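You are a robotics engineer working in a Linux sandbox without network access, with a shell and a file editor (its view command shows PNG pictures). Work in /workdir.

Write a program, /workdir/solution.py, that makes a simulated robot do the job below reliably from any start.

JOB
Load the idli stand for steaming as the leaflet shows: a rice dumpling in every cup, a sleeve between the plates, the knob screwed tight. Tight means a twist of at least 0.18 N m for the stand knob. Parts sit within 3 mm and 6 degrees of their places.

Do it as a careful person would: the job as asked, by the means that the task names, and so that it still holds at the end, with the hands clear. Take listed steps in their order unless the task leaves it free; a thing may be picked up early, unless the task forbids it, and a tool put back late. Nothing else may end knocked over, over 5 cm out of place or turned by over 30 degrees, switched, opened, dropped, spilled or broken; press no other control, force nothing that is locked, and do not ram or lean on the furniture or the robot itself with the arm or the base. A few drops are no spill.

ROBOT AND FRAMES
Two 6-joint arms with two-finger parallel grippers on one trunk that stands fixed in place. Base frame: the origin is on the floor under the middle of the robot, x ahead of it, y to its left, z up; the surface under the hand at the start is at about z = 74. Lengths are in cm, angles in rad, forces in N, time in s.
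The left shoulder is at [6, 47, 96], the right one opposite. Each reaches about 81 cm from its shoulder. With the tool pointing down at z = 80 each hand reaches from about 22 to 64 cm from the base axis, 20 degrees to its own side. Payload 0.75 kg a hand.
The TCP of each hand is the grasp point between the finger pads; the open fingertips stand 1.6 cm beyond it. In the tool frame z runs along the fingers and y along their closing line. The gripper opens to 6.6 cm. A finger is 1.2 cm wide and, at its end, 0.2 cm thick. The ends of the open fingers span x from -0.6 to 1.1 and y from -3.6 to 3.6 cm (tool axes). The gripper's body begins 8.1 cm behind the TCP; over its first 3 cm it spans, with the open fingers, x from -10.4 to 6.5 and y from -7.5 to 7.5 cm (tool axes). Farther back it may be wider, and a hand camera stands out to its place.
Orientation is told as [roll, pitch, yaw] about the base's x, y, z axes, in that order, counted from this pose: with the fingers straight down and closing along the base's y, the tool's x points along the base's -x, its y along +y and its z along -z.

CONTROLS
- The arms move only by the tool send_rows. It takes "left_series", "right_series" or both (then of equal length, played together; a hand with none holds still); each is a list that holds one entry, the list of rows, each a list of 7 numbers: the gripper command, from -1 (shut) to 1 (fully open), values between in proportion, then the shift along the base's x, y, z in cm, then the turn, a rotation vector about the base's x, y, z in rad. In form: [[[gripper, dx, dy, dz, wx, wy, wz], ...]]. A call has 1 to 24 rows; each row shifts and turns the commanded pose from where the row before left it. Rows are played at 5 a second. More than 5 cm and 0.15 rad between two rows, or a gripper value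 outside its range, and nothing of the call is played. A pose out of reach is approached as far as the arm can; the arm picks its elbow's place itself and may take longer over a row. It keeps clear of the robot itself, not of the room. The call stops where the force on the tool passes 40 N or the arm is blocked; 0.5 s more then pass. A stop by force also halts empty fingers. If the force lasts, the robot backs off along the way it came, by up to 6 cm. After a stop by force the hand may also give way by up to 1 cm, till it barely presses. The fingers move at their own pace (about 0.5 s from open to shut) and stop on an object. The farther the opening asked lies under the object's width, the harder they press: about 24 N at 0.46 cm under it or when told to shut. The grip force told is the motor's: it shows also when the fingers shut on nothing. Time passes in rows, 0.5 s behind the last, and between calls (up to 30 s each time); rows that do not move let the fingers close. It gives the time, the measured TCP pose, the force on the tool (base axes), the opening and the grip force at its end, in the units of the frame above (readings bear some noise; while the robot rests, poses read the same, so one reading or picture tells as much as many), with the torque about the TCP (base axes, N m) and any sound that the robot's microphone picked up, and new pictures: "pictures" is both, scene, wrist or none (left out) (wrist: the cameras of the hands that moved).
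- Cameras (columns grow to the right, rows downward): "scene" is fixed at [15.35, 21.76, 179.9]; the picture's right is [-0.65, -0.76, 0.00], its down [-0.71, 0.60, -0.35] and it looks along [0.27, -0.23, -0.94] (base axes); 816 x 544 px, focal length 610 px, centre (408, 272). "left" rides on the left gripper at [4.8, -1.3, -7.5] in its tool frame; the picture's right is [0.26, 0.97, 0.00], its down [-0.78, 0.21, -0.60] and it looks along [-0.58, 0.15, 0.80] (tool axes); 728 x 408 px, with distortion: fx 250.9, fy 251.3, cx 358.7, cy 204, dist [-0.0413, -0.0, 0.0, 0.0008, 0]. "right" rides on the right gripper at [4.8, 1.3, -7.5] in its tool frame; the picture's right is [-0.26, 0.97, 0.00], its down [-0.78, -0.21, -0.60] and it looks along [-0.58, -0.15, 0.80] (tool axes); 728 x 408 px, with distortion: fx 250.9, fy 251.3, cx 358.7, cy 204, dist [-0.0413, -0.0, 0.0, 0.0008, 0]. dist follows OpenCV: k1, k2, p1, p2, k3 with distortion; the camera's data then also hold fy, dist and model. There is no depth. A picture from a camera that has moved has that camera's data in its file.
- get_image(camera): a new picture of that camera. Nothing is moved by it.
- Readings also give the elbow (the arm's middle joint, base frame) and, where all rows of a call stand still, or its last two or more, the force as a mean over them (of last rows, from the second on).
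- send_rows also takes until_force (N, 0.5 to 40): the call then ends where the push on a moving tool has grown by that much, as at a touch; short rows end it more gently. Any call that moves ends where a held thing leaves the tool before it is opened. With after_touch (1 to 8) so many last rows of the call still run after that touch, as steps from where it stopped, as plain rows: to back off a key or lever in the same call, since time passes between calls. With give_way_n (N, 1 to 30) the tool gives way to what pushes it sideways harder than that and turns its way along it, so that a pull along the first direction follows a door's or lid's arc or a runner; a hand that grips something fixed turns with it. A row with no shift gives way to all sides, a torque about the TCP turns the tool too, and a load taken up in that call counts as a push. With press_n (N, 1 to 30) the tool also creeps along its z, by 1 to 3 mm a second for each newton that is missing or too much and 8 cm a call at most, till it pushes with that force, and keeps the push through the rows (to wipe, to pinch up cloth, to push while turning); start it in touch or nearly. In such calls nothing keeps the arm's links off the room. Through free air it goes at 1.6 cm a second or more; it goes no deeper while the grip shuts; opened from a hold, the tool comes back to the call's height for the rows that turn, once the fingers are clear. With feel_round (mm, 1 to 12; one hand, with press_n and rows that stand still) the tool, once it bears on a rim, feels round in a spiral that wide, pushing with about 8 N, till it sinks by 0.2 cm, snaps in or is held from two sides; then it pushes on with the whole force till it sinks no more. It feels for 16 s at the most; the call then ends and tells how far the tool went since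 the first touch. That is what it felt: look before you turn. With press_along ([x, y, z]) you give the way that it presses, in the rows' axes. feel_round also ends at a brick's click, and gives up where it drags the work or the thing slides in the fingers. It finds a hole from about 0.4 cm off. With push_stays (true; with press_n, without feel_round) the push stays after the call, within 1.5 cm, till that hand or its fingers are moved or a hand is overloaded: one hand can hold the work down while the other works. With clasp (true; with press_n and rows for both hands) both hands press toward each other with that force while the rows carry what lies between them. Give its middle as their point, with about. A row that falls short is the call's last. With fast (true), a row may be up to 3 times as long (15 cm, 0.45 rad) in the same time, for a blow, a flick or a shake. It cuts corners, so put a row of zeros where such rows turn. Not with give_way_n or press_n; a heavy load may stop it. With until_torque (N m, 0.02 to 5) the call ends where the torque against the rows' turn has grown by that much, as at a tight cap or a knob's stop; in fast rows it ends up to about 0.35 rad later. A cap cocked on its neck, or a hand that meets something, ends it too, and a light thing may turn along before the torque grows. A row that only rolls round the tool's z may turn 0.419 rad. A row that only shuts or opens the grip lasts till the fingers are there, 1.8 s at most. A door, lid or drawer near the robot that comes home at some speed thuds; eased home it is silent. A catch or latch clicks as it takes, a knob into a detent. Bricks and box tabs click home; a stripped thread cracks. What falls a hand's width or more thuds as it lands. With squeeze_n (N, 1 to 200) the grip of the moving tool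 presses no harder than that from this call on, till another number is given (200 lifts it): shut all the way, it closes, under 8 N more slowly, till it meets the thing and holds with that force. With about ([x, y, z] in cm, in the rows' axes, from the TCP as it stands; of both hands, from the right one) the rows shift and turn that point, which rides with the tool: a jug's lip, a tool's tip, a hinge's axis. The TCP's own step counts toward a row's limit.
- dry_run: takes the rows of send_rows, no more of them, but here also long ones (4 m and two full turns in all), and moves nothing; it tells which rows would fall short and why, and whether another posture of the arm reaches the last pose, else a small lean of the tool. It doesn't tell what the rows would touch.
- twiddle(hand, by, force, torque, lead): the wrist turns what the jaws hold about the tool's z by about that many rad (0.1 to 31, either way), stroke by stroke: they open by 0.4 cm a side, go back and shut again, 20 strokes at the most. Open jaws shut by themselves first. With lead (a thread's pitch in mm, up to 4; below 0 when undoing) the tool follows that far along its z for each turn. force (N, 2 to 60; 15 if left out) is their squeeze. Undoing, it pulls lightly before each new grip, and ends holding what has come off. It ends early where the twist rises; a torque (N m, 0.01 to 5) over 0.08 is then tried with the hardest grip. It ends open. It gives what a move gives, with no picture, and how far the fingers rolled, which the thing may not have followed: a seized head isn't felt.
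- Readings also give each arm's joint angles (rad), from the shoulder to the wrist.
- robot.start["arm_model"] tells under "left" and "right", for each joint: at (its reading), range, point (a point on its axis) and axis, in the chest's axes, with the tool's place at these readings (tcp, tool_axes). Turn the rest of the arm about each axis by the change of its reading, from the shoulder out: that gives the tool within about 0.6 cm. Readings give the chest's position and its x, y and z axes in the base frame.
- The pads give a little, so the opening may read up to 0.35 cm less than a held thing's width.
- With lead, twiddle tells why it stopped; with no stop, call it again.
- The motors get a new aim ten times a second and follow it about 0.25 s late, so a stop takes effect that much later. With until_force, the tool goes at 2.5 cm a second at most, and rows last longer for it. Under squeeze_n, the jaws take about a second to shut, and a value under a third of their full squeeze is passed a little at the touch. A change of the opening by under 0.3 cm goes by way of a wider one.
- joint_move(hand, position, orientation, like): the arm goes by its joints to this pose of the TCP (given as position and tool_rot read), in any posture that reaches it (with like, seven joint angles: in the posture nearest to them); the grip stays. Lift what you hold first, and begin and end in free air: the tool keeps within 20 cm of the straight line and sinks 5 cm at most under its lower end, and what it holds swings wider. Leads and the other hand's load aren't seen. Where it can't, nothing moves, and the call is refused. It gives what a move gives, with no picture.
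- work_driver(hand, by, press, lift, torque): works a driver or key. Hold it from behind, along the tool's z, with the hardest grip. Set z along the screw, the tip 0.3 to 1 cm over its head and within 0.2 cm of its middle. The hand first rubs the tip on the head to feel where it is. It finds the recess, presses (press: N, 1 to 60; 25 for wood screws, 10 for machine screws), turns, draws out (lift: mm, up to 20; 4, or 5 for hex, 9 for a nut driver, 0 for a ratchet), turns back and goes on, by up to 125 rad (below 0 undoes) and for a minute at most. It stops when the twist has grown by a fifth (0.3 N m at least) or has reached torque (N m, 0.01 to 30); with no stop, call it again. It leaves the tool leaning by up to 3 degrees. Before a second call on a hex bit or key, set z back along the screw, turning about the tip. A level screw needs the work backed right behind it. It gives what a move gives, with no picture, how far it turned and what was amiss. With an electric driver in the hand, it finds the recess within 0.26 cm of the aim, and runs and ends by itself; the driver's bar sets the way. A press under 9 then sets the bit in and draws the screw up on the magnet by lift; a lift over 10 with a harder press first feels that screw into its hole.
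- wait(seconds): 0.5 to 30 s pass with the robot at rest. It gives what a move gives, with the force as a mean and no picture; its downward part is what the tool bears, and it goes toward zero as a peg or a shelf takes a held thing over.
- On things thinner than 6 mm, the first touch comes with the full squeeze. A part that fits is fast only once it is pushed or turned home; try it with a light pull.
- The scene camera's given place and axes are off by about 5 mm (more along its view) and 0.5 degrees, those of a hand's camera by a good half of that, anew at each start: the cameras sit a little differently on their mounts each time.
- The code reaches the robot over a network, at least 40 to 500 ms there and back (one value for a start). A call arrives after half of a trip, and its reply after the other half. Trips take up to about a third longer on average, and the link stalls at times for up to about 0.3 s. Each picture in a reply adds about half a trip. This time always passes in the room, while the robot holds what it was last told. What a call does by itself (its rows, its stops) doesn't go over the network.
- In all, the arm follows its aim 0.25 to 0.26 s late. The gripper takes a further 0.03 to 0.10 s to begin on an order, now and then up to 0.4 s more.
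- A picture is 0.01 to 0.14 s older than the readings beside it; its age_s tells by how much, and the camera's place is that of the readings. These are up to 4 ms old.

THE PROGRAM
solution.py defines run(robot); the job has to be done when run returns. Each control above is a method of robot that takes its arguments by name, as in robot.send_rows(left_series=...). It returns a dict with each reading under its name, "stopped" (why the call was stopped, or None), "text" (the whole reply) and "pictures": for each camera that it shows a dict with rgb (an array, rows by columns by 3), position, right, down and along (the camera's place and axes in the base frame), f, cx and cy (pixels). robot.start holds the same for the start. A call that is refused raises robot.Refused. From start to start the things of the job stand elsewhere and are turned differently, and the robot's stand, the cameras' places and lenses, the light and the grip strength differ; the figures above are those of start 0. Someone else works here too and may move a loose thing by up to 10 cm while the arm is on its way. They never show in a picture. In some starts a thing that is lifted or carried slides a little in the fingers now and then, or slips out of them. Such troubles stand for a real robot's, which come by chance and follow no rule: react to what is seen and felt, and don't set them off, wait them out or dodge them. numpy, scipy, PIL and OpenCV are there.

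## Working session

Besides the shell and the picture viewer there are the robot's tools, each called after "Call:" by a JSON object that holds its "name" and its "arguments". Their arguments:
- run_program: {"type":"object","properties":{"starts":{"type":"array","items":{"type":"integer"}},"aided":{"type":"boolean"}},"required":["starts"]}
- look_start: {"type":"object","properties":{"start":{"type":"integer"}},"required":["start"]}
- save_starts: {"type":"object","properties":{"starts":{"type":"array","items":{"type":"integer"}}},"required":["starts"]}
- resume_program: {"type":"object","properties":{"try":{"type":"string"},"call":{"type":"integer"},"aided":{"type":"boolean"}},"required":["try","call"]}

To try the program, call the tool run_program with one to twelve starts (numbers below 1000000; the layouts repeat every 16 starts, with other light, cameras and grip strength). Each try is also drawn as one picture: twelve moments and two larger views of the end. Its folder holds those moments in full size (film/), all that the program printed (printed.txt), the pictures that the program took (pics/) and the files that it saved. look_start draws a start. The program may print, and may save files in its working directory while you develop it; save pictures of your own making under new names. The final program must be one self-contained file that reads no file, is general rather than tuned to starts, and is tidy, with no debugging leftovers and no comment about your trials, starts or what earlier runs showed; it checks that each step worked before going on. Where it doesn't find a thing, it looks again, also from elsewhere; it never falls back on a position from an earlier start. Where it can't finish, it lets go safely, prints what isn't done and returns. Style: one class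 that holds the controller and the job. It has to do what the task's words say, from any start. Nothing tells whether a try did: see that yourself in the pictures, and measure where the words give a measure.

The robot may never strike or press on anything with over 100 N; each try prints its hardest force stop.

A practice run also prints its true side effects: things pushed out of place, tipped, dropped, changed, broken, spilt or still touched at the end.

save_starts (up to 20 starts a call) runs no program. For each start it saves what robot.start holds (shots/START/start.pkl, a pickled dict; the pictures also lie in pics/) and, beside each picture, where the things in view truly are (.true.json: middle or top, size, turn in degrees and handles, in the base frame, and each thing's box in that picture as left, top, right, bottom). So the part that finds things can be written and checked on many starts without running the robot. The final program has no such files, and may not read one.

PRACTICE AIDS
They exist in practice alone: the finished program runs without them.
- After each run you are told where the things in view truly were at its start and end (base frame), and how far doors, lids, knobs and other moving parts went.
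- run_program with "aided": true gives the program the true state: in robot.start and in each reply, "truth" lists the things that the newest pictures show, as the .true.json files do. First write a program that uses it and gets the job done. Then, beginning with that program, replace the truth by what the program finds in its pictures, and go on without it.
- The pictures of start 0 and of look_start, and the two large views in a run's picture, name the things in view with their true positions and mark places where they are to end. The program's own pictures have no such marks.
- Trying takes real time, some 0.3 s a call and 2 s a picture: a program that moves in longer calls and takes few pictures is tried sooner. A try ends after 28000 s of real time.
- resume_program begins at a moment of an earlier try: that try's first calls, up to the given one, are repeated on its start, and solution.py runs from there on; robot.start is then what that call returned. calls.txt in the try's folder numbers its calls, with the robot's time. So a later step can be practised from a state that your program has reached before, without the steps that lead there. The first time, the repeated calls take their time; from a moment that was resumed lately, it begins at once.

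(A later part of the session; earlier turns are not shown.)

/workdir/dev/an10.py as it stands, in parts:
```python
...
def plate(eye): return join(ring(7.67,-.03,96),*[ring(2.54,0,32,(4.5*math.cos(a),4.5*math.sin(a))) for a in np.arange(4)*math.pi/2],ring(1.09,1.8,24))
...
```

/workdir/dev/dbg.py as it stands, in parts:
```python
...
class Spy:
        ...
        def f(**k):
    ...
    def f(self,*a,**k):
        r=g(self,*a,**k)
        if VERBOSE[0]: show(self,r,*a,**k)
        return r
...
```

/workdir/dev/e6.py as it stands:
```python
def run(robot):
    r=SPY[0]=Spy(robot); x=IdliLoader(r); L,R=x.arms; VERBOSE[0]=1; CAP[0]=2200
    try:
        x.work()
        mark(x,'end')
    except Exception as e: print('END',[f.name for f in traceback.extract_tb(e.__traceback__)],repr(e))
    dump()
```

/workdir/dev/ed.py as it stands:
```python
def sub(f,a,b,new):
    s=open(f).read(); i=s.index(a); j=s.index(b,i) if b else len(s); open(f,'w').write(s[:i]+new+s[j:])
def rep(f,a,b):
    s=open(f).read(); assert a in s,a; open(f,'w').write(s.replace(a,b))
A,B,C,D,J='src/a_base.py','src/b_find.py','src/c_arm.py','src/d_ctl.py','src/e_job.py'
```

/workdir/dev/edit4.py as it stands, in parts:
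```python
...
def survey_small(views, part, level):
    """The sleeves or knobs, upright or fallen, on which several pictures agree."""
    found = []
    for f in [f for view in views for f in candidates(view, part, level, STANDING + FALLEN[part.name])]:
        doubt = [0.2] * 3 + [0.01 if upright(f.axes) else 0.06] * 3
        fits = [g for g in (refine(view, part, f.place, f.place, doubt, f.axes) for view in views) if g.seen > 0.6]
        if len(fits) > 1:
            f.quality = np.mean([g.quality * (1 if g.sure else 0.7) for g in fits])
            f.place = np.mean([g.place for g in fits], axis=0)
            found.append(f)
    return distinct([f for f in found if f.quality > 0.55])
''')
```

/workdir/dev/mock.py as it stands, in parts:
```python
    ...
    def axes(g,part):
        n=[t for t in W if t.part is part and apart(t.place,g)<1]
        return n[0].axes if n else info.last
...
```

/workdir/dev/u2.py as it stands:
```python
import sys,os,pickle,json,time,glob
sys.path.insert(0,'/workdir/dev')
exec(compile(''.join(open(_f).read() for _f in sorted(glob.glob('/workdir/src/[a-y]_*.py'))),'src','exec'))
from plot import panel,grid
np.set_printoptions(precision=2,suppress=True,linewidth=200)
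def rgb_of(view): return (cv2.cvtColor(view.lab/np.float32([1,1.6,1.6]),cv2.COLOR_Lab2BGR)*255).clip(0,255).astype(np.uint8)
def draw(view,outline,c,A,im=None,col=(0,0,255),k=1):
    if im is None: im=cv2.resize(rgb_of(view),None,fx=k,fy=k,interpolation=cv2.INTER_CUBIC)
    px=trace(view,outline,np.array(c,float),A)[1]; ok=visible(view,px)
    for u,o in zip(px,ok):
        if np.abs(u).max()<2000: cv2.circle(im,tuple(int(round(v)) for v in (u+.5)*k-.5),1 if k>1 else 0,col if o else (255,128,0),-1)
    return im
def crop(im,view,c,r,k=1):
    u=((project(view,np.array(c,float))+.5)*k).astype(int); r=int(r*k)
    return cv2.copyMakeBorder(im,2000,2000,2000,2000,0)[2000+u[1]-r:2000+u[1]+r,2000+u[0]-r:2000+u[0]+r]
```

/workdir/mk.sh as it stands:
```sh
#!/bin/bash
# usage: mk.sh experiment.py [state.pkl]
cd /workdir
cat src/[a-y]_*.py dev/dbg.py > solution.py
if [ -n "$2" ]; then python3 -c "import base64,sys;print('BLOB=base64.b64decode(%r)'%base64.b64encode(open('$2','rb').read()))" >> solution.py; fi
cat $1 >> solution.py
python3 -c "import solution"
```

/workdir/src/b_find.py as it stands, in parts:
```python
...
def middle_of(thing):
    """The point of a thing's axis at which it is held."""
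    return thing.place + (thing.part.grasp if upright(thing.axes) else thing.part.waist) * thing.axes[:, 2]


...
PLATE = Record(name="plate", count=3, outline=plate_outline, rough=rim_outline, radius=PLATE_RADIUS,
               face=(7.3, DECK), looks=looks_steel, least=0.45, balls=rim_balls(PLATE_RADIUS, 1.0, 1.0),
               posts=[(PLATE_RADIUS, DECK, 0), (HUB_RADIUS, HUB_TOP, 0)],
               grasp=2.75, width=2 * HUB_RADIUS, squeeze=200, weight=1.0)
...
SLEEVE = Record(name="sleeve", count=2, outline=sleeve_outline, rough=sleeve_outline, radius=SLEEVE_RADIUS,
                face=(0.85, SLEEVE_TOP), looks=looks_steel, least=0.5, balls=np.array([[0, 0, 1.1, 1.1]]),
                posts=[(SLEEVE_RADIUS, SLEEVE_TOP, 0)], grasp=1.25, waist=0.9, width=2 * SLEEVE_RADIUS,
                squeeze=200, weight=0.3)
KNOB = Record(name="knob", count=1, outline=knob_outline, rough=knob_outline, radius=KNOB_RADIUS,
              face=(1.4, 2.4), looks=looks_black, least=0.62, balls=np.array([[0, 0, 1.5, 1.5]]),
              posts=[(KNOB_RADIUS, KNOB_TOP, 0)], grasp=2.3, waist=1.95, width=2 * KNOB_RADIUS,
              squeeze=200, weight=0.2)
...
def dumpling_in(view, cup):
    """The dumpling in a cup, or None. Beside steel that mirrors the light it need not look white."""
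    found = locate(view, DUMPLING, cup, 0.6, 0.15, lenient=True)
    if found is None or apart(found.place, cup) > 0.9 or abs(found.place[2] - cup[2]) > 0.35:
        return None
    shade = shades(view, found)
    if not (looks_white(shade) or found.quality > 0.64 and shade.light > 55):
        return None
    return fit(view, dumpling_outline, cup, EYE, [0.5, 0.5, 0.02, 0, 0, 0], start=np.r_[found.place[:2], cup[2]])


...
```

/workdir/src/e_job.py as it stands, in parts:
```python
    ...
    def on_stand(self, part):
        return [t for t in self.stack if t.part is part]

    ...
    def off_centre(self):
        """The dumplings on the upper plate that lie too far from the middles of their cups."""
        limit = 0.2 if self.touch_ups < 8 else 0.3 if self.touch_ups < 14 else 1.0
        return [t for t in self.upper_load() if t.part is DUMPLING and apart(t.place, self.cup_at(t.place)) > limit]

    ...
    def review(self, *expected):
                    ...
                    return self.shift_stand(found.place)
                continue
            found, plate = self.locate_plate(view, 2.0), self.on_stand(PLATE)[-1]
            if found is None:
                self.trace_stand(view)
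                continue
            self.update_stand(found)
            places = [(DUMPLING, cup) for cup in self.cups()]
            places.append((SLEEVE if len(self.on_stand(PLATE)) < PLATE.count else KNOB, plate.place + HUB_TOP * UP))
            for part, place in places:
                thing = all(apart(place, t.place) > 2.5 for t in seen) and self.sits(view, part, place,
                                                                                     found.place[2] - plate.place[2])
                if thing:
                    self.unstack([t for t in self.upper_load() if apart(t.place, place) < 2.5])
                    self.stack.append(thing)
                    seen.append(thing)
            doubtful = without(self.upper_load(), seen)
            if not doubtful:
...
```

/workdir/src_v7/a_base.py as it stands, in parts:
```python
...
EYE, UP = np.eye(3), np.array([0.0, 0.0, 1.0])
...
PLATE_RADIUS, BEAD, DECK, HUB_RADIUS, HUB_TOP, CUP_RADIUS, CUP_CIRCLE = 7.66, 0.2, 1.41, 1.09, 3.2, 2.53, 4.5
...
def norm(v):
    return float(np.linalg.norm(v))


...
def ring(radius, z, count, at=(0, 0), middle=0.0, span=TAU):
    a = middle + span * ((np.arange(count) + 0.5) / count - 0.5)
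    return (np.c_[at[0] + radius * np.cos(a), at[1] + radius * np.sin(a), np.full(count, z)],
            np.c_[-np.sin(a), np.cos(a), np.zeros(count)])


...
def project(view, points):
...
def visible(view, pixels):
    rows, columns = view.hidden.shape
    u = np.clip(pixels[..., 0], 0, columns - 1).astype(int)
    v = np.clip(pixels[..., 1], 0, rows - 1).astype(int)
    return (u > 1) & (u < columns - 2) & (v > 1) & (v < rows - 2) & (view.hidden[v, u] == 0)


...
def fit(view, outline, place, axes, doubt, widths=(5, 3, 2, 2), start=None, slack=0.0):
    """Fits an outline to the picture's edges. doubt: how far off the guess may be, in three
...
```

```bash
cd /workdir && cat > dev/edit9.py <<'E'
import sys; sys.path.insert(0,'dev')
from ed import *
rep(B,"""    return fit(view, dumpling_outline, cup, EYE, [0.5, 0.5, 0.02, 0, 0, 0], start=np.r_[found.place[:2], cup[2]])
""","""    return max((fit(view, dumpling_outline, cup, EYE, [0.5, 0.5, 0.02, 0, 0, 0], start=start)
                for start in (cup, np.r_[found.place[:2], cup[2]])), key=lambda f: f.quality)
""")
rep(J,"""            places.append((SLEEVE if len(self.on_stand(PLATE)) < PLATE.count else KNOB, plate.place + HUB_TOP * UP))
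""","""            if self.settled == len(self.on_stand(PLATE)):
                places.append((SLEEVE if self.settled < PLATE.count else KNOB, plate.place + HUB_TOP * UP))
""")
rep(J,"""        limit = 0.2 if self.touch_ups < 8 else 0.3 if self.touch_ups < 14 else 1.0
""","""        limit = 0.2 if self.touch_ups < 8 and not self.on_stand(KNOB) else 0.27 if self.touch_ups < 14 else 1.0
""")
E
python3 dev/edit9.py; awk 'length>120{print FILENAME": "FNR": "$0}' src/*.py; grep -n "settled" src/*.py
```

```text
src/b_find.py: 105:         return [(*thing.place[:2], radius, thing.place[2] + top, rounding) for radius, top, rounding in thing.part.posts]
src/b_find.py: 231:     tiles = [tile for tile in tiles if (tile - view.position) @ view.axes[2] > 6 and norm(tile - view.position) < farthest
src/b_find.py: 268:                 found.append(Record(part=part, place=np.mean([g.place for g in fits], axis=0), axes=f.axes, quality=quality))
src/d_ctl.py: 217:         sides = ((0, 5, 18), (-45, 38, 15), (-65, 8, 16), (65, 8, 16), (45, 38, 15), (0, 30, 15), (-30, 20, 17), (30, 20, 17))
src/d_ctl.py:15:        self.settled = 0  # how many plates were found rightly turned
src/e_job.py:323:        as_one = apart(found.place, plate.place) > 0.8 or len(plates) == self.settled
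src/e_job.py:405:            if self.settled == len(self.on_stand(PLATE)):
src/e_job.py:406:                places.append((SLEEVE if self.settled < PLATE.count else KNOB, plate.place + HUB_TOP * UP))
src/e_job.py:620:        arm, self.settled = self.right, len(self.on_stand(PLATE))
src/e_job.py:628:        arm, self.settled = self.right, PLATE.count
```

```bash
cd /workdir && cat > dev/edit10.py <<'E'
import sys; sys.path.insert(0,'dev')
from ed import *
rep(B,"""        return [(*thing.place[:2], radius, thing.place[2] + top, rounding) for radius, top, rounding in thing.part.posts]
    x, y, z = middle_of(thing)
    return [(x, y, 0, z, 1.25 * thing.part.radius)]
""","""        x, y, z = thing.place
        return [(x, y, radius, z + top, rounding) for radius, top, rounding in thing.part.posts]
    x, y, z = middle_of(thing)
    return [(x, y, 0, z, 1.25 * thing.part.radius)]
""")
rep(B,"""    tiles = [tile for tile in tiles if (tile - view.position) @ view.axes[2] > 6 and norm(tile - view.position) < farthest
             and visible(view, project(view, tile + ring(3, 0, 8)[0])).any()]
""","""    tiles = [tile for tile in tiles if (tile - view.position) @ view.axes[2] > 6
             and norm(tile - view.position) < farthest and visible(view, project(view, tile + ring(3, 0, 8)[0])).any()]
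""")
rep(B,"""                found.append(Record(part=part, place=np.mean([g.place for g in fits], axis=0), axes=f.axes, quality=quality))
""","""                place = np.mean([g.place for g in fits], axis=0)
                found.append(Record(part=part, place=place, axes=f.axes, quality=quality))
""")
rep(D,"""        sides = ((0, 5, 18), (-45, 38, 15), (-65, 8, 16), (65, 8, 16), (45, 38, 15), (0, 30, 15), (-30, 20, 17), (30, 20, 17))
""","""        sides = ((0, 5, 18), (-45, 38, 15), (-65, 8, 16), (65, 8, 16),
                 (45, 38, 15), (0, 30, 15), (-30, 20, 17), (30, 20, 17))
""")
E
python3 dev/edit10.py; awk 'length>120{print FILENAME": "FNR": "$0}' src/*.py; for s in 57 63 48 45 39 64 65 66 67 68 69 70; do echo $s $(grep "^   roll" runs/029_start$s/log.txt | tail -9 | sed 's/.* M \([^ ]*\) .*\[(\(.*\))\] \[(\(.*\))\].*/\1|\2|\3/' | awk -F'|' '{split($2,a,","); split($3,b,","); printf "%s(%d) ", $1, a[4]-b[4]}'); done
```

```text
57 roll #725 0.46 [30.56 -2.72 92.1 ] M -0.01 F [0.5, -0.6, 0.1] -0.01 [] [(30.6, -3.0, 82.2, -87.0, 0)](0) roll #727 -2.68 [30.68 -2.8 92.17] M 0.0 F [0.0, 0.1, -0.3] 0.0 [] [(30.6, -3.0, 82.2, -87.0, 0)](0) roll #735 -2.25 [30.56 -2.95 92.01] M 0.06 F [1.7, 3.7, 15.2] 0.06 [] [(30.6, -3.0, 82.2, -87.0, 0)](0) roll #736 -1.80 [30.55 -2.94 92. ] M 0.06 F [2.6, 3.5, 9.0] 0.06 [] [(30.6, -3.0, 82.2, -87.0, 0)](0) roll #737 -1.35 [30.55 -2.93 91.99] M 0.14 F [2.6, 4.2, 8.7] 0.14 [] [(30.6, -3.1, 82.2, -87.0, 0)](0) roll #739 -1.22 [30.57 -2.91 91.92] M 0.17 F [4.1, 6.4, 24.7] 0.17 [] [(30.6, -3.1, 82.2, -87.0, 0)](0) roll #740 -1.08 [30.58 -2.91 91.89] M 0.22 F [5.0, 6.3, 26.0] 0.22 [] [(30.6, -3.1, 82.2, -87.0, 0)](0) roll #741 -0.93 [30.58 -2.92 91.87] M 0.26 F [4.5, 5.9, 22.3] 0.26 [] [(30.6, -3.1, 82.2, -87.0, 0)](0) roll #742 -0.79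 [30.58 -2.91 91.84] M 0.38 F [4.6, 6.3, 22.5] 0.38 [] [(30.6, -3.1, 82.2, -87.0, 0)](0)
63 roll #729 1.79 [30.39 -2.43 92.03] M 0.06 F [2.6, 2.9, 11.5] 0.06 [] [(30.9, -3.0, 82.2, -99.0, 0)](0) roll #730 2.24 [30.4 -2.41 92.03] M 0.02 F [1.5, 3.5, 4.8] 0.02 [] [(30.9, -3.0, 82.2, -99.0, 0)](0) roll #731 2.69 [30.46 -2.43 91.99] M 0.03 F [2.2, 4.9, 8.1] 0.03 [] [(30.9, -3.0, 82.2, -99.0, 0)](0) roll #734 0.45 [30.56 -2.44 91.96] M 0.02 F [1.5, 1.9, -0.6] 0.02 [] [(30.9, -3.0, 82.2, -99.0, 0)](0) roll #736 -2.69 [30.45 -2.39 92. ] M 0.01 F [-0.9, 0.6, 0.3] 0.01 [] [(30.9, -3.0, 82.2, -99.0, 0)](0) roll #743 -2.27 [30.49 -2.5 92. ] M 0.03 F [1.9, 1.7, 11.7] 0.03 [] [(30.9, -3.0, 82.2, -99.0, 0)](0) roll #744 -1.81 [30.48 -2.5 91.99] M 0.03 F [2.5, 2.6, 13.0] 0.03 [] [(30.9, -3.0, 82.2, -99.0, 0)](0) roll #745 -1.37 [30.48 -2.51 91.98] M 0.11 F [1.7, 1.8, 10.8] 0.11 [] [(30.9, -3.0, 82.2, -99.0, 0)](0) roll #746 -0.94 [30.47 -2.52 91.97] M 0.36 F [1.4, 1.9, 6.4] 0.36 [] [(30.9, -3.0, 82.2, -99.0, 0)](0)
48 0.03(-148) 0.0(-148) 0.03(-148) 0.01(-173) 0.06(161) 0.16(136) 0.16(128) 0.22(120) 0.31(113)
45 0.03(-37) 0.01(-62) -0.02(272) 0.02(272) 0.03(272) 0.08(246) 0.05(221) 0.1(195) 0.34(171)
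39 0.02(24) 0.04(-2) 0.04(-27) 0.01(-27) -0.03(-27) 0.01(307) 0.07(283) 0.11(257) 0.37(232)
64 0.04(113) 0.02(113) 0.01(113) 0.02(88) 0.05(62) 0.15(37) 0.23(30) 0.28(21) 0.42(13)
65 0.04(170) 0.05(144) 0.02(144) 0.03(144) 0.05(118) 0.02(92) 0.1(67) 0.26(42) 0.32(34)
66 roll #673 1.79 [30.86 -2.29 92.01] M -0.01 F [0.5, 0.4, 9.6] -0.01 [] [(31.1, -2.3, 82.2, -120.0, 0)](0) roll #674 2.23 [30.85 -2.29 92. ] M 0.04 F [-0.6, -1.0, 9.5] 0.04 [] [(31.1, -2.3, 82.2, -120.0, 0)](0) roll #675 2.69 [30.79 -2.31 91.98] M 0.05 F [0.2, 0.8, 10.5] 0.05 [] [(31.1, -2.3, 82.2, -120.0, 0)](0) roll #678 0.44 [30.83 -2.14 91.99] M 0.02 F [0.6, 0.4, -1.4] 0.02 [] [(31.1, -2.3, 82.2, -120.0, 0)](0) roll #680 -2.69 [30.85 -2.29 92.07] M 0.0 F [0.1, -0.4, -0.1] 0.0 [] [(31.1, -2.3, 82.2, -120.0, 0)](0) roll #688 -2.27 [30.78 -2.27 91.85] M 0.03 F [2.1, 4.2, 11.1] 0.03 [] [(31.1, -2.3, 82.2, -120.0, 0)](0) roll #689 -1.82 [30.76 -2.26 91.85] M 0.1 F [1.6, 3.6, 5.3] 0.1 [] [(31.1, -2.4, 82.2, -120.0, 0)](0) roll #690 -1.38 [30.77 -2.23 91.83] M 0.1 F [2.8, 5.3, 10.4] 0.1 [] [(31.1, -2.4, 82.2, -120.0, 0)](0) roll #691 -0.94 [30.8 -2.22 91.82] M 0.36 F [4.5, 5.4, 9.6] 0.36 [] [(31.1, -2.4, 82.2, -120.0, 0)](0)
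67 roll #663 2.69 [30.8 -2.19 92.11] M 0.01 F [2.1, 4.1, 9.0] 0.01 [] [(30.5, -2.1, 82.2, -80.0, 0)](0) roll #666 0.44 [30.81 -2.17 92.15] M -0.02 F [-0.8, 0.1, -0.2] -0.02 [] [(30.5, -2.1, 82.2, -80.0, 0)](0) roll #668 -2.69 [30.81 -2.17 92.16] M 0.0 F [1.4, 0.7, 0.0] 0.0 [] [(30.5, -2.1, 82.2, -80.0, 0)](0) roll #676 -2.26 [30.88 -2.2 91.64] M 0.08 F [-0.3, -0.7, 12.1] 0.08 [] [(30.5, -2.1, 82.2, -80.0, 0)](0) roll #677 -1.81 [30.89 -2.23 91.62] M 0.07 F [-1.5, -0.4, 14.5] 0.07 [] [(30.5, -2.1, 82.2, -80.0, 0)](0) roll #678 -1.37 [30.88 -2.26 91.61] M 0.14 F [-2.5, -1.5, 10.7] 0.14 [] [(30.5, -2.1, 82.2, -80.0, 0)](0) roll #680 -1.24 [30.9 -2.31 91.45] M 0.16 F [4.2, 6.4, 27.2] 0.16 [] [(30.5, -2.1, 82.2, -80.0, 0)](0) roll #681 -1.09 [30.89 -2.32 91.45] M 0.23 F [3.1, 6.5, 26.7] 0.23 [] [(30.5, -2.1, 82.2, -80.0, 0)](0) roll #682 -0.95 [30.87 -2.36 91.38] M 0.34 F [3.9, 6.5, 22.6] 0.34 [] [(30.5, -2.1, 82.2, -80.0, 0)](0)
68 roll #583 0.44 [30.67 -2.45 92.05] M 0.01 F [-0.3, 0.1, -1.6] 0.01 [] [(30.6, -2.6, 82.2, -103.0, 0)](0) roll #585 -2.69 [30.68 -2.47 92.09] M -0.05 F [0.4, -0.4, -1.3] -0.05 [] [(30.6, -2.6, 82.2, -103.0, 0)](0) roll #593 -2.28 [30.85 -2.47 92.19] M 0.06 F [1.9, 1.6, 14.9] 0.06 [] [(30.6, -2.6, 82.2, -103.0, 0)](0) roll #594 -1.83 [30.83 -2.53 92.17] M 0.08 F [1.2, -0.8, 12.6] 0.08 [] [(30.6, -2.6, 82.2, -103.0, 0)](0) roll #595 -1.38 [30.8 -2.61 92.15] M 0.13 F [-0.2, -0.4, 10.0] 0.13 [] [(30.6, -2.6, 82.2, -103.0, 0)](0) roll #597 -1.25 [30.82 -2.66 92.14] M 0.17 F [3.7, 6.9, 27.3] 0.17 [] [(30.6, -2.6, 82.2, -103.0, 0)](0) roll #598 -1.10 [30.79 -2.69 92.13] M 0.23 F [1.7, 3.5, 19.8] 0.23 [] [(30.6, -2.6, 82.2, -103.0, 0)](0) roll #599 -0.95 [30.77 -2.76 92.04] M 0.28 F [4.0, 5.9, 20.1] 0.28 [] [(30.6, -2.6, 82.2, -103.0, 0)](0) roll #600 -0.81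 [30.75 -2.77 91.99] M 0.39 F [1.6, 2.4, 19.0] 0.39 [] [(30.6, -2.6, 82.2, -103.0, 0)](0)
69 0.05(53) 0.02(27) 0.01(2) 0.04(2) 0.0(2) 0.04(-23) 0.07(-49) 0.11(-74) 0.36(261)
70 0.04(44) 0.01(44) -0.03(44) 0.05(19) 0.06(-6) 0.16(-32) 0.17(-39) 0.25(-48) 0.36(-56)
```

```bash
cd /workdir && python3 dev/lint.py | grep -v "unused local"; python3 dev/mock.py "range(3)"; cp -r src src_v8; ./mk.sh dev/e6.py
```

```text
unused globals {'run'}
unused methods {'__init__', 'work'} unknown attrs set()
long lines 0 lines 1885
0 gap 1.25 add_dumpling7 time 534 cpu 5
1 gap 1.25 add_dumpling7 time 536 cpu 4
2 gap 1.25 add_dumpling7 time 534 cpu 5
```

Call:
{"name": "run_program", "arguments": {"starts": [71,72,73,74,75,76,77,78,79,80,81,82], "aided": true}}

```text
start 71: the program ran to its end; ended at 1531 s after 856 calls; force stops 0; side effects: none; picture: runs/030_start71/film.png
truly, at the start (base frame, cm): idli stand middle [60.0, 5.9, 82.2], turned -106.0 degrees; idli plate middle [48.5, 42.5, 76.5], turned 90.0 degrees; rice dumpling middle [43.5, -10.3, 76.6], turned 94.0 degrees; rice dumpling middle [44.2, -16.7, 76.6], turned 144.0 degrees; rice dumpling middle [44.3, -23.1, 76.6], turned -166.0 degrees; rice dumpling middle [45.1, -29.4, 76.6], turned -116.0 degrees; spacer sleeve middle [64.6, -10.3, 75.8], turned 94.0 degrees; idli plate middle [48.5, 25.5, 76.5], turned 107.0 degrees; rice dumpling middle [50.0, -10.2, 76.6], turned 114.0 degrees; rice dumpling middle [50.7, -16.5, 76.6], turned 164.0 degrees; rice dumpling middle [50.9, -22.9, 76.6], turned -146.0 degrees; rice dumpling middle [51.6, -29.3, 76.6], turned -96.0 degrees; spacer sleeve middle [63.4, -17.7, 75.8], turned -82.0 degrees; idli plate middle [62.7, 34.0, 76.5],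 turned 124.0 degrees; rice dumpling middle [56.5, -10.0, 76.6], turned 134.0 degrees; rice dumpling middle [57.2, -16.4, 76.6], turned -176.0 degrees
truly, at the end (base frame, cm): idli stand middle [31.2, -2.3, 82.2], turned -137.0 degrees; idli plate middle [31.2, -2.2, 77.4], turned 58.0 degrees; rice dumpling middle [32.1, -6.7, 87.7], turned 19.0 degrees; rice dumpling middle [26.8, -3.2, 87.7], turned 157.0 degrees; rice dumpling middle [35.5, -1.3, 87.7], turned 147.0 degrees; rice dumpling middle [30.2, 2.1, 87.7], turned 5.0 degrees; idli plate middle [31.2, -2.3, 82.4], turned 103.0 degrees; rice dumpling middle [28.8, -5.9, 82.7], turned 132.0 degrees; rice dumpling middle [35.0, -4.4, 82.7], turned -127.0 degrees; idli plate middle [31.2, -2.3, 87.4], turned 58.0 degrees; rice dumpling middle [32.2, -6.6, 77.7], turned 153.0 degrees; rice dumpling middle [26.8, -3.1, 77.7], turned -146.0 degrees; stand knob middle [31.2, -2.3, 90.6], turned 98.0 degrees; dumpling board middle [54.7, -19.5, 74.4], turned -86.0 degrees; plate board middle [55.5, 34.0, 74.4], turned -90.0 degrees
#457 Trouble: the right arm was stopped.
#532 Trouble: the right arm was stopped.
#556 Trouble: the right arm was stopped.
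#856 Done: the stand is loaded and its knob is tight.

start 72: the program ran to its end; ended at 1149 s after 708 calls; force stops 0; side effects: none; picture: runs/030_start72/film.png
truly, at the start (base frame, cm): idli stand middle [55.6, 3.1, 82.2], turned -103.0 degrees; idli plate middle [48.5, 42.5, 76.5], turned 90.0 degrees; rice dumpling middle [43.9, -12.7, 76.6], turned 86.0 degrees; rice dumpling middle [43.8, -19.1, 76.6], turned 136.0 degrees; rice dumpling middle [43.0, -25.4, 76.6], turned -174.0 degrees; rice dumpling middle [41.8, -31.4, 76.6], turned 30.0 degrees; spacer sleeve middle [64.9, -15.6, 75.8], turned 86.0 degrees; idli plate middle [48.5, 25.5, 76.5], turned 107.0 degrees; rice dumpling middle [50.2, -19.9, 76.6], turned 156.0 degrees; rice dumpling middle [49.5, -26.2, 76.6], turned -154.0 degrees; rice dumpling middle [49.3, -32.6, 76.6], turned -104.0 degrees; spacer sleeve middle [64.4, -22.6, 75.8], turned 86.0 degrees; idli plate middle [62.7, 34.0, 76.5], turned 124.0 degrees; rice dumpling middle [56.9, -14.2, 76.6], turned 126.0 degrees; rice dumpling middle [56.7, -20.6, 76.6], turned 176.0 degrees; rice dumpling middle [55.9, -27.0, 76.6], turned -134.0 degrees
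truly, at the end (base frame, cm): idli stand middle [31.3, -1.8, 82.2], turned -115.0 degrees; idli plate middle [31.3, -1.9, 77.4], turned 62.0 degrees; rice dumpling middle [35.6, -0.4, 87.7], turned 83.0 degrees; rice dumpling middle [30.0, 2.6, 87.7], turned -180.0 degrees; rice dumpling middle [32.7, -6.0, 87.7], turned 159.0 degrees; rice dumpling middle [27.1, -3.2, 87.7], turned 141.0 degrees; idli plate middle [31.3, -1.9, 82.4], turned 107.0 degrees; rice dumpling middle [35.2, -3.9, 82.7], turned -123.0 degrees; rice dumpling middle [27.3, 0.2, 82.7], turned -168.0 degrees; rice dumpling middle [29.1, -5.8, 82.7], turned -65.0 degrees; idli plate middle [31.3, -1.9, 87.4], turned 62.0 degrees; rice dumpling middle [32.7, -6.2, 77.7], turned -107.0 degrees; rice dumpling middle [27.1, -3.2, 77.7], turned -37.0 degrees; stand knob middle [31.3, -1.8, 90.6], turned 91.0 degrees; dumpling board middle [53.8, -23.3, 74.4], turned -94.0 degrees; plate board middle [55.5, 34.0, 74.4], turned -90.0 degrees
#708 Done: the stand is loaded and its knob is tight.

start 73: the program ran to its end; ended at 1568 s after 872 calls; force stops 0; side effects: none; picture: runs/030_start73/film.png
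truly, at the start (base frame, cm): idli stand middle [53.2, 7.1, 82.2], turned -76.0 degrees; idli plate middle [48.5, 42.5, 76.5], turned 90.0 degrees; rice dumpling middle [44.2, -9.1, 76.6], turned 88.0 degrees; rice dumpling middle [44.2, -15.5, 76.6], turned 138.0 degrees; rice dumpling middle [43.7, -21.9, 76.6], turned -172.0 degrees; rice dumpling middle [43.7, -28.3, 76.6], turned -122.0 degrees; spacer sleeve middle [65.2, -11.4, 75.8], turned 88.0 degrees; idli plate middle [48.5, 25.5, 76.5], turned 107.0 degrees; rice dumpling middle [50.7, -9.7, 76.6], turned 108.0 degrees; rice dumpling middle [50.7, -16.1, 76.6], turned 158.0 degrees; rice dumpling middle [50.2, -22.5, 76.6], turned -152.0 degrees; rice dumpling middle [50.2, -28.9, 76.6], turned -102.0 degrees; spacer sleeve middle [64.9, -18.4, 75.8], turned 88.0 degrees; idli plate middle [62.7, 34.0, 76.5], turned 124.0 degrees; rice dumpling middle [57.2, -10.2, 76.6], turned 128.0 degrees; rice dumpling middle [57.2, -16.6, 76.6], turned 178.0 degrees
truly, at the end (base frame, cm): idli stand middle [30.7, -1.1, 82.2], turned -85.0 degrees; idli plate middle [30.7, -1.1, 77.4], turned 61.0 degrees; rice dumpling middle [28.5, -5.0, 82.7], turned 105.0 degrees; rice dumpling middle [26.4, -2.0, 87.7], turned 159.0 degrees; rice dumpling middle [35.0, 0.3, 87.7], turned 142.0 degrees; rice dumpling middle [29.5, 3.3, 87.7], turned -140.0 degrees; idli plate middle [30.8, -1.0, 82.4], turned 106.0 degrees; rice dumpling middle [26.5, -2.3, 77.7], turned 138.0 degrees; rice dumpling middle [34.7, -3.2, 82.7], turned -17.0 degrees; idli plate middle [30.7, -1.1, 87.4], turned 62.0 degrees; rice dumpling middle [29.7, -21.8, 75.7], turned -143.0 degrees; rice dumpling middle [31.9, -5.3, 77.7], turned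 -44.0 degrees; stand knob middle [64.6, -26.8, 76.5], turned 88.0 degrees; dumpling board middle [54.4, -19.4, 74.4], turned -92.0 degrees; plate board middle [55.5, 34.0, 74.4], turned -90.0 degrees
#99 Trouble: the right arm was stopped.
#246 Trouble: the sleeve slipped out of the fingers.
#508 Trouble: the right arm was stopped.
#586 Trouble: the right arm was stopped.
#610 Trouble: the right arm was stopped.
#634 Trouble: the right arm was stopped.
#658 Trouble: the right arm was stopped.
#682 Trouble: the right arm was stopped.
#706 Trouble: the right arm was stopped.
#730 Trouble: the right arm was stopped.
#754 Trouble: the right arm was stopped.
#778 Trouble: the right arm was stopped.
#802 Trouble: the right arm was stopped.
#826 Trouble: the right arm was stopped.
#850 Trouble: the right arm was stopped.
#872 Not done: dumplings still to be put on: 1; knobs still to be put on: 1; the knob is not screwed tight.

start 74: the program ran to its end; ended at 1562 s after 827 calls; force stops 0; side effects: none; picture: runs/030_start74/film.png
truly, at the start (base frame, cm): idli stand middle [54.5, 9.9, 82.2], turned -79.0 degrees; idli plate middle [48.5, 47.5, 76.5], turned 90.0 degrees; rice dumpling middle [43.3, -6.0, 76.6], turned 89.0 degrees; rice dumpling middle [43.5, -12.4, 76.6], turned 139.0 degrees; rice dumpling middle [43.2, -18.8, 76.6], turned -171.0 degrees; rice dumpling middle [43.4, -25.2, 76.6], turned -121.0 degrees; spacer sleeve middle [64.4, -7.7, 75.8], turned 89.0 degrees; idli plate middle [48.5, 30.5, 76.5], turned 107.0 degrees; rice dumpling middle [49.8, -6.4, 76.6], turned 109.0 degrees; rice dumpling middle [50.0, -12.8, 76.6], turned 159.0 degrees; rice dumpling middle [49.6, -19.2, 76.6], turned -151.0 degrees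; rice dumpling middle [49.9, -25.6, 76.6], turned -101.0 degrees; spacer sleeve middle [62.9, -16.2, 75.8], turned 174.0 degrees; idli plate middle [62.7, 39.0, 76.5], turned 124.0 degrees; rice dumpling middle [56.3, -6.8, 76.6], turned 129.0 degrees; rice dumpling middle [56.5, -13.2, 76.6], turned 179.0 degrees
truly, at the end (base frame, cm): idli stand middle [30.7, -2.0, 82.2], turned -97.0 degrees; idli plate middle [30.7, -1.9, 77.4], turned 62.0 degrees; rice dumpling middle [29.5, 2.4, 87.7], turned 41.0 degrees; rice dumpling middle [28.5, -5.7, 82.7], turned 156.0 degrees; rice dumpling middle [35.1, -0.7, 87.7], turned -170.0 degrees; rice dumpling middle [32.0, -6.2, 87.7], turned -148.0 degrees; idli plate middle [30.7, -2.0, 82.4], turned 105.0 degrees; rice dumpling middle [32.9, 1.9, 82.7], turned 116.0 degrees; rice dumpling middle [26.5, -3.2, 77.7], turned -173.0 degrees; rice dumpling middle [34.6, -4.1, 82.7], turned -75.0 degrees; idli plate middle [30.7, -1.9, 87.4], turned 61.0 degrees; rice dumpling middle [26.4, -3.3, 87.7], turned 157.0 degrees; rice dumpling middle [32.0, -6.2, 77.7], turned -102.0 degrees; stand knob middle [30.7, -2.0, 90.6], turned -86.0 degrees; dumpling board middle [53.8, -16.1, 74.4], turned -91.0 degrees
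#139 Trouble: the right arm was stopped.
#198 Trouble: the right arm was stopped.
#827 Done: the stand is loaded and its knob is tight.

start 75: the program ran to its end; ended at 1231 s after 720 calls; force stops 0; side effects: none; picture: runs/030_start75/film.png
truly, at the start (base frame, cm): idli stand middle [61.3, 5.3, 82.2], turned -99.0 degrees; idli plate middle [48.5, 42.5, 76.5], turned 90.0 degrees; rice dumpling middle [42.7, -10.8, 76.6], turned 93.0 degrees; rice dumpling middle [43.4, -17.2, 76.6], turned 143.0 degrees; rice dumpling middle [43.5, -23.6, 76.6], turned -167.0 degrees; rice dumpling middle [44.2, -30.0, 76.6], turned -117.0 degrees; spacer sleeve middle [63.9, -11.0, 75.8], turned 93.0 degrees; idli plate middle [48.5, 25.5, 76.5], turned 107.0 degrees; rice dumpling middle [49.2, -10.7, 76.6], turned 113.0 degrees; rice dumpling middle [49.9, -17.1, 76.6], turned 163.0 degrees; rice dumpling middle [50.0, -23.5, 76.6], turned -147.0 degrees; rice dumpling middle [50.7, -29.9, 76.6], turned -97.0 degrees; spacer sleeve middle [64.3, -18.0, 75.8], turned 93.0 degrees; idli plate middle [62.7, 34.0, 76.5], turned 124.0 degrees; rice dumpling middle [55.8, -10.7, 76.6], turned 133.0 degrees; rice dumpling middle [56.4, -17.0, 76.6], turned -177.0 degrees
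truly, at the end (base frame, cm): idli stand middle [31.2, -2.1, 82.2], turned 164.0 degrees; idli plate middle [31.1, -2.1, 77.4], turned 58.0 degrees; rice dumpling middle [32.2, -6.4, 87.7], turned 69.0 degrees; rice dumpling middle [26.9, -3.1, 87.6], turned 158.0 degrees; rice dumpling middle [35.5, -0.9, 87.7], turned 147.0 degrees; rice dumpling middle [30.1, 2.4, 87.6], turned -144.0 degrees; idli plate middle [31.2, -2.1, 82.4], turned 105.0 degrees; rice dumpling middle [28.9, -6.0, 82.7], turned 134.0 degrees; rice dumpling middle [35.1, -4.2, 82.7], turned -124.0 degrees; rice dumpling middle [26.9, -3.1, 77.7], turned -55.0 degrees; idli plate middle [31.1, -2.1, 87.4], turned 59.0 degrees; rice dumpling middle [32.1, -6.5, 77.7], turned 152.0 degrees; stand knob middle [31.2, -2.1, 90.6], turned -69.0 degrees; dumpling board middle [53.9, -20.1, 74.4], turned -87.0 degrees; plate board middle [55.5, 34.0, 74.4], turned -90.0 degrees
#720 Done: the stand is loaded and its knob is tight.

start 76: the program ran to its end; ended at 1123 s after 680 calls; force stops 0; side effects: none; picture: runs/030_start76/film.png
truly, at the start (base frame, cm): idli stand middle [53.8, 3.8, 82.2], turned 87.0 degrees; idli plate middle [48.5, 42.5, 76.5], turned 90.0 degrees; rice dumpling middle [44.4, -9.9, 76.6], turned 89.0 degrees; rice dumpling middle [44.6, -16.3, 76.6], turned 139.0 degrees; rice dumpling middle [44.2, -22.6, 76.6], turned -171.0 degrees; rice dumpling middle [44.4, -29.1, 76.6], turned -121.0 degrees; spacer sleeve middle [65.4, -11.6, 75.8], turned 89.0 degrees; idli plate middle [48.5, 25.5, 76.5], turned 107.0 degrees; rice dumpling middle [50.9, -10.2, 76.6], turned 109.0 degrees; rice dumpling middle [51.1, -16.7, 76.6], turned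 159.0 degrees; rice dumpling middle [50.7, -23.0, 76.6], turned -151.0 degrees; rice dumpling middle [50.9, -29.5, 76.6], turned -101.0 degrees; spacer sleeve middle [65.3, -18.6, 75.8], turned 89.0 degrees; idli plate middle [62.7, 34.0, 76.5], turned 124.0 degrees; rice dumpling middle [57.3, -10.6, 76.6], turned 129.0 degrees; rice dumpling middle [57.6, -17.1, 76.6], turned 179.0 degrees
truly, at the end (base frame, cm): idli stand middle [30.8, -2.7, 82.2], turned 72.0 degrees; idli plate middle [30.8, -2.7, 77.4], turned 59.0 degrees; rice dumpling middle [31.9, -7.1, 87.7], turned 65.0 degrees; rice dumpling middle [35.2, -1.5, 87.7], turned 149.0 degrees; rice dumpling middle [26.4, -3.8, 87.7], turned -146.0 degrees; rice dumpling middle [29.6, 1.6, 87.7], turned -74.0 degrees; idli plate middle [30.7, -2.7, 82.4], turned 104.0 degrees; rice dumpling middle [34.6, -5.0, 82.7], turned 177.0 degrees; rice dumpling middle [26.5, -3.8, 77.7], turned -172.0 degrees; rice dumpling middle [28.5, -6.5, 82.7], turned -119.0 degrees; idli plate middle [30.8, -2.7, 87.4], turned 59.0 degrees; rice dumpling middle [31.8, -6.9, 77.7], turned -101.0 degrees; stand knob middle [30.8, -2.7, 90.6], turned 65.0 degrees; dumpling board middle [54.8, -19.9, 74.4], turned -91.0 degrees; plate board middle [55.5, 34.0, 74.4], turned -90.0 degrees
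#680 Done: the stand is loaded and its knob is tight.

start 77: the program ran to its end; ended at 1227 s after 723 calls; force stops 0; side effects: none; picture: runs/030_start77/film.png
truly, at the start (base frame, cm): idli stand middle [55.8, 5.5, 82.2], turned -87.0 degrees; idli plate middle [47.9, 40.7, 76.5], turned 92.0 degrees; rice dumpling middle [44.5, -12.1, 76.6], turned 89.0 degrees; rice dumpling middle [44.6, -18.5, 76.6], turned 139.0 degrees; rice dumpling middle [44.2, -24.9, 76.6], turned -171.0 degrees; rice dumpling middle [44.3, -31.3, 76.6], turned -121.0 degrees; spacer sleeve middle [67.1, -12.4, 75.8], turned 157.0 degrees; idli plate middle [48.6, 23.7, 76.5], turned 109.0 degrees; rice dumpling middle [51.0, -12.5, 76.6], turned 109.0 degrees; rice dumpling middle [51.1, -18.9, 76.6], turned 159.0 degrees; rice dumpling middle [50.6, -25.3, 76.6], turned -151.0 degrees; rice dumpling middle [50.8, -31.7, 76.6], turned -101.0 degrees; spacer sleeve middle [65.2, -19.5, 75.8], turned -81.0 degrees; idli plate middle [62.4, 32.8, 76.5], turned 126.0 degrees; rice dumpling middle [57.4, -13.0, 76.6], turned 129.0 degrees; rice dumpling middle [57.6, -19.4, 76.6], turned 179.0 degrees
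truly, at the end (base frame, cm): idli stand middle [31.4, -2.0, 82.2], turned -104.0 degrees; idli plate middle [31.4, -2.1, 77.4], turned 60.0 degrees; rice dumpling middle [30.2, 2.4, 87.7], turned 104.0 degrees; rice dumpling middle [35.9, -0.8, 87.7], turned 148.0 degrees; rice dumpling middle [27.1, -3.2, 87.7], turned -73.0 degrees; rice dumpling middle [32.6, -6.3, 87.7], turned -3.0 degrees; idli plate middle [31.4, -2.1, 82.4], turned 105.0 degrees; rice dumpling middle [35.3, -4.4, 82.7], turned -174.0 degrees; rice dumpling middle [29.0, -6.1, 82.7], turned -117.0 degrees; idli plate middle [31.4, -2.0, 87.4], turned 60.0 degrees; rice dumpling middle [27.2, -3.1, 77.7], turned 166.0 degrees; rice dumpling middle [32.6, -6.5, 77.7], turned -42.0 degrees; stand knob middle [31.4, -2.0, 90.6], turned 98.0 degrees; dumpling board middle [54.8, -22.2, 74.4], turned -91.0 degrees; plate board middle [55.2, 32.5, 74.4], turned -88.0 degrees
#114 Trouble: the dumpling was not gripped well.
#723 Done: the stand is loaded and its knob is tight.

start 78: the program ran to its end; ended at 1248 s after 747 calls; force stops 0; side effects: none; picture: runs/030_start78/film.png
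truly, at the start (base frame, cm): idli stand middle [54.0, 12.0, 82.2], turned 19.0 degrees; idli plate middle [48.5, 52.5, 76.5], turned 90.0 degrees; rice dumpling middle [44.0, -3.7, 76.6], turned 90.0 degrees; rice dumpling middle [44.3, -10.1, 76.6], turned 140.0 degrees; rice dumpling middle [44.0, -16.5, 76.6], turned -170.0 degrees; rice dumpling middle [44.4, -22.9, 76.6], turned -120.0 degrees; spacer sleeve middle [65.1, -5.0, 75.8], turned 90.0 degrees; idli plate middle [48.5, 35.5, 76.5], turned 107.0 degrees; rice dumpling middle [50.5, -4.0, 76.6], turned 110.0 degrees; rice dumpling middle [50.8, -10.4, 76.6], turned 160.0 degrees; rice dumpling middle [50.5, -16.8, 76.6], turned -150.0 degrees; rice dumpling middle [50.9, -23.2, 76.6], turned -100.0 degrees; spacer sleeve middle [65.1, -12.0, 75.8], turned 90.0 degrees; idli plate middle [62.7, 44.0, 76.5], turned 124.0 degrees; rice dumpling middle [57.0, -4.2, 76.6], turned 130.0 degrees; rice dumpling middle [57.3, -10.6, 76.6], turned -180.0 degrees
truly, at the end (base frame, cm): idli stand middle [31.2, -1.8, 82.2], turned 2.0 degrees; idli plate middle [31.2, -1.9, 77.4], turned 59.0 degrees; rice dumpling middle [26.8, -2.8, 87.7], turned 19.0 degrees; rice dumpling middle [30.2, 2.5, 87.7], turned 139.0 degrees; rice dumpling middle [35.6, -0.7, 87.7], turned -163.0 degrees; rice dumpling middle [28.8, -5.6, 82.7], turned -153.0 degrees; idli plate middle [31.2, -1.9, 82.4], turned 103.0 degrees; rice dumpling middle [35.0, -4.3, 82.7], turned 171.0 degrees; rice dumpling middle [26.8, -2.9, 77.7], turned -65.0 degrees; idli plate middle [31.2, -1.9, 87.4], turned 58.0 degrees; rice dumpling middle [32.3, -6.2, 87.7], turned 164.0 degrees; rice dumpling middle [32.2, -6.3, 77.7], turned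 -106.0 degrees; stand knob middle [31.2, -1.8, 90.6], turned -84.0 degrees; dumpling board middle [54.6, -13.5, 74.4], turned -90.0 degrees
#142 Trouble: the dumpling was not gripped well.
#490 Trouble: the right arm was stopped.
#747 Done: the stand is loaded and its knob is tight.

start 79: the program ran to its end; ended at 1329 s after 726 calls; force stops 0; side effects: none; picture: runs/030_start79/film.png
truly, at the start (base frame, cm): idli stand middle [55.5, 6.8, 82.2], turned -84.0 degrees; idli plate middle [48.5, 42.5, 76.5], turned 90.0 degrees; rice dumpling middle [43.8, -11.6, 76.6], turned 93.0 degrees; rice dumpling middle [44.5, -18.0, 76.6], turned 143.0 degrees; rice dumpling middle [44.6, -24.4, 76.6], turned -167.0 degrees; rice dumpling middle [45.3, -30.8, 76.6], turned -117.0 degrees; spacer sleeve middle [65.0, -11.8, 75.8], turned 93.0 degrees; idli plate middle [48.5, 25.5, 76.5], turned 107.0 degrees; rice dumpling middle [50.3, -11.6, 76.6], turned 113.0 degrees; rice dumpling middle [51.0, -17.9, 76.6], turned 163.0 degrees; rice dumpling middle [51.1, -24.3, 76.6], turned -147.0 degrees; rice dumpling middle [51.8, -30.7, 76.6], turned -97.0 degrees; spacer sleeve middle [65.4, -18.8, 75.8], turned 93.0 degrees; idli plate middle [62.7, 34.0, 76.5], turned 124.0 degrees; rice dumpling middle [57.7, -9.8, 76.6], turned -36.0 degrees; rice dumpling middle [57.5, -17.8, 76.6], turned -177.0 degrees
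truly, at the end (base frame, cm): idli stand middle [30.7, -3.8, 82.2], turned -106.0 degrees; idli plate middle [30.7, -3.8, 77.4], turned 61.0 degrees; rice dumpling middle [26.2, -4.8, 87.7], turned 72.0 degrees; rice dumpling middle [31.8, -8.1, 87.7], turned 171.0 degrees; rice dumpling middle [29.3, 0.6, 87.6], turned -174.0 degrees; rice dumpling middle [34.9, -2.7, 87.7], turned -151.0 degrees; idli plate middle [30.6, -3.8, 82.4], turned 106.0 degrees; rice dumpling middle [28.4, -7.6, 82.7], turned 140.0 degrees; rice dumpling middle [26.4, -4.8, 77.7], turned -70.0 degrees; idli plate middle [30.6, -3.8, 87.4], turned 60.0 degrees; rice dumpling middle [31.8, -8.2, 77.7], turned -150.0 degrees; stand knob middle [30.7, -3.8, 90.6], turned 89.0 degrees; dumpling board middle [55.0, -20.9, 74.4], turned -87.0 degrees; plate board middle [55.5, 34.0, 74.4], turned -90.0 degrees
#314 Trouble: the dumpling is not where it was.
#726 Done: the stand is loaded and its knob is tight.

start 80: the program ran to its end; ended at 1504 s after 779 calls; force stops 0; side effects: none; picture: runs/030_start80/film.png
truly, at the start (base frame, cm): idli stand middle [52.9, 3.6, 82.2], turned 20.0 degrees; idli plate middle [48.5, 42.5, 76.5], turned 90.0 degrees; rice dumpling middle [42.7, -15.4, 76.6], turned 96.0 degrees; rice dumpling middle [43.6, -21.7, 76.6], turned 146.0 degrees; rice dumpling middle [44.0, -28.1, 76.6], turned -164.0 degrees; rice dumpling middle [44.9, -34.5, 76.6], turned -114.0 degrees; spacer sleeve middle [63.8, -14.6, 75.8], turned 96.0 degrees; idli plate middle [48.5, 25.5, 76.5], turned 107.0 degrees; rice dumpling middle [49.1, -15.0, 76.6], turned 116.0 degrees; rice dumpling middle [50.1, -21.4, 76.6], turned 166.0 degrees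; rice dumpling middle [50.5, -27.8, 76.6], turned -144.0 degrees; rice dumpling middle [51.4, -34.1, 76.6], turned -94.0 degrees; spacer sleeve middle [64.0, -20.4, 75.8], turned 64.0 degrees; idli plate middle [62.7, 34.0, 76.5], turned 124.0 degrees; rice dumpling middle [55.6, -14.7, 76.6], turned 136.0 degrees; rice dumpling middle [56.6, -21.0, 76.6], turned -174.0 degrees
truly, at the end (base frame, cm): idli stand middle [31.1, -2.3, 82.2], turned 27.0 degrees; idli plate middle [31.1, -2.3, 77.4], turned 62.0 degrees; rice dumpling middle [32.5, -6.6, 87.7], turned 123.0 degrees; rice dumpling middle [26.9, -3.6, 87.7], turned 107.0 degrees; rice dumpling middle [35.5, -1.0, 87.7], turned 142.0 degrees; rice dumpling middle [29.8, 2.1, 87.7], turned -132.0 degrees; idli plate middle [31.0, -2.2, 82.4], turned 107.0 degrees; rice dumpling middle [28.9, -6.2, 82.7], turned 141.0 degrees; rice dumpling middle [34.9, -4.3, 82.7], turned -118.0 degrees; idli plate middle [31.1, -2.3, 87.4], turned 62.0 degrees; rice dumpling middle [32.3, -6.7, 77.7], turned 162.0 degrees; rice dumpling middle [26.7, -3.6, 77.7], turned -135.0 degrees; stand knob middle [31.1, -2.3, 90.6], turned 127.0 degrees; dumpling board middle [54.2, -24.2, 74.4], turned -84.0 degrees; plate board middle [55.5, 34.0, 74.4], turned -90.0 degrees
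#60 Trouble: the stand is not where it was.
#392 Trouble: the stand is not where it was.
#779 Done: the stand is loaded and its knob is tight.

start 81: the program ran to its end; ended at 1466 s after 729 calls; force stops 0; side effects: none; picture: runs/030_start81/film.png
truly, at the start (base frame, cm): idli stand middle [54.2, 16.5, 82.2], turned -86.0 degrees; idli plate middle [48.5, 52.5, 76.5], turned 90.0 degrees; rice dumpling middle [44.0, -0.5, 76.6], turned 88.0 degrees; rice dumpling middle [44.0, -6.9, 76.6], turned 138.0 degrees; rice dumpling middle [43.4, -13.2, 76.6], turned -172.0 degrees; rice dumpling middle [43.4, -19.6, 76.6], turned -122.0 degrees; spacer sleeve middle [63.1, -3.9, 75.8], turned -91.0 degrees; idli plate middle [48.5, 35.5, 76.5], turned 107.0 degrees; rice dumpling middle [50.4, -1.0, 76.6], turned 108.0 degrees; rice dumpling middle [50.5, -7.4, 76.6], turned 158.0 degrees; rice dumpling middle [49.9, -13.8, 76.6], turned -152.0 degrees; rice dumpling middle [51.3, -21.8, 76.6], turned 31.0 degrees; spacer sleeve middle [64.7, -9.7, 75.8], turned 88.0 degrees; idli plate middle [62.7, 44.0, 76.5], turned 124.0 degrees; rice dumpling middle [56.9, -1.6, 76.6], turned 128.0 degrees; rice dumpling middle [57.0, -8.0, 76.6], turned 178.0 degrees
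truly, at the end (base frame, cm): idli stand middle [30.8, -2.5, 82.2], turned -108.0 degrees; idli plate middle [30.8, -2.5, 77.4], turned 59.0 degrees; rice dumpling middle [29.7, 2.1, 87.7], turned 79.0 degrees; rice dumpling middle [35.3, -1.3, 87.7], turned 67.0 degrees; rice dumpling middle [26.4, -3.5, 87.7], turned -176.0 degrees; rice dumpling middle [31.9, -6.7, 87.7], turned -138.0 degrees; idli plate middle [30.8, -2.4, 82.4], turned 104.0 degrees; rice dumpling middle [34.8, -4.6, 82.7], turned 166.0 degrees; rice dumpling middle [28.6, -6.2, 82.7], turned -131.0 degrees; idli plate middle [30.8, -2.5, 87.4], turned 59.0 degrees; rice dumpling middle [31.7, -6.7, 77.7], turned -29.0 degrees; rice dumpling middle [26.5, -3.3, 77.7], turned -102.0 degrees; stand knob middle [30.8, -2.5, 90.6], turned -92.0 degrees; dumpling board middle [54.1, -10.8, 74.4], turned -92.0 degrees
#729 Done: the stand is loaded and its knob is tight.

start 82: the program ran to its end; ended at 1244 s after 731 calls; force stops 0; side effects: none; picture: runs/030_start82/film.png
truly, at the start (base frame, cm): idli stand middle [54.6, 6.6, 82.2], turned -108.0 degrees; idli plate middle [48.5, 42.5, 76.5], turned 90.0 degrees; rice dumpling middle [43.4, -9.5, 76.6], turned 86.0 degrees; rice dumpling middle [43.3, -16.0, 76.6], turned 136.0 degrees; rice dumpling middle [42.6, -22.3, 76.6], turned -174.0 degrees; rice dumpling middle [42.5, -28.7, 76.6], turned -124.0 degrees; spacer sleeve middle [64.4, -12.3, 75.8], turned 86.0 degrees; idli plate middle [48.5, 25.5, 76.5], turned 107.0 degrees; rice dumpling middle [49.9, -10.3, 76.6], turned 106.0 degrees; rice dumpling middle [49.8, -16.7, 76.6], turned 156.0 degrees; rice dumpling middle [49.1, -23.0, 76.6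], turned -154.0 degrees; rice dumpling middle [49.0, -29.4, 76.6], turned -104.0 degrees; spacer sleeve middle [63.9, -17.8, 75.8], turned 12.0 degrees; idli plate middle [62.7, 34.0, 76.5], turned 124.0 degrees; rice dumpling middle [56.4, -11.0, 76.6], turned 126.0 degrees; rice dumpling middle [56.3, -17.4, 76.6], turned 176.0 degrees
truly, at the end (base frame, cm): idli stand middle [31.0, -2.4, 82.2], turned -112.0 degrees; idli plate middle [30.9, -2.4, 77.4], turned 61.0 degrees; rice dumpling middle [35.3, -1.1, 87.7], turned 44.0 degrees; rice dumpling middle [29.8, 1.9, 87.7], turned -179.0 degrees; rice dumpling middle [32.2, -6.8, 87.7], turned -77.0 degrees; rice dumpling middle [26.8, -3.8, 87.7], turned -21.0 degrees; idli plate middle [31.0, -2.4, 82.4], turned 106.0 degrees; rice dumpling middle [34.9, -4.5, 82.7], turned -132.0 degrees; rice dumpling middle [28.8, -6.3, 82.7], turned -66.0 degrees; idli plate middle [31.0, -2.4, 87.4], turned 61.0 degrees; rice dumpling middle [32.2, -6.6, 77.7], turned -115.0 degrees; rice dumpling middle [26.7, -3.6, 77.7], turned -38.0 degrees; stand knob middle [31.0, -2.4, 90.6], turned 92.0 degrees; dumpling board middle [53.4, -20.1, 74.4], turned -94.0 degrees; plate board middle [55.5, 34.0, 74.4], turned -90.0 degrees
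#357 Trouble: the right arm was stopped.
#731 Done: the stand is loaded and its knob is tight.
```

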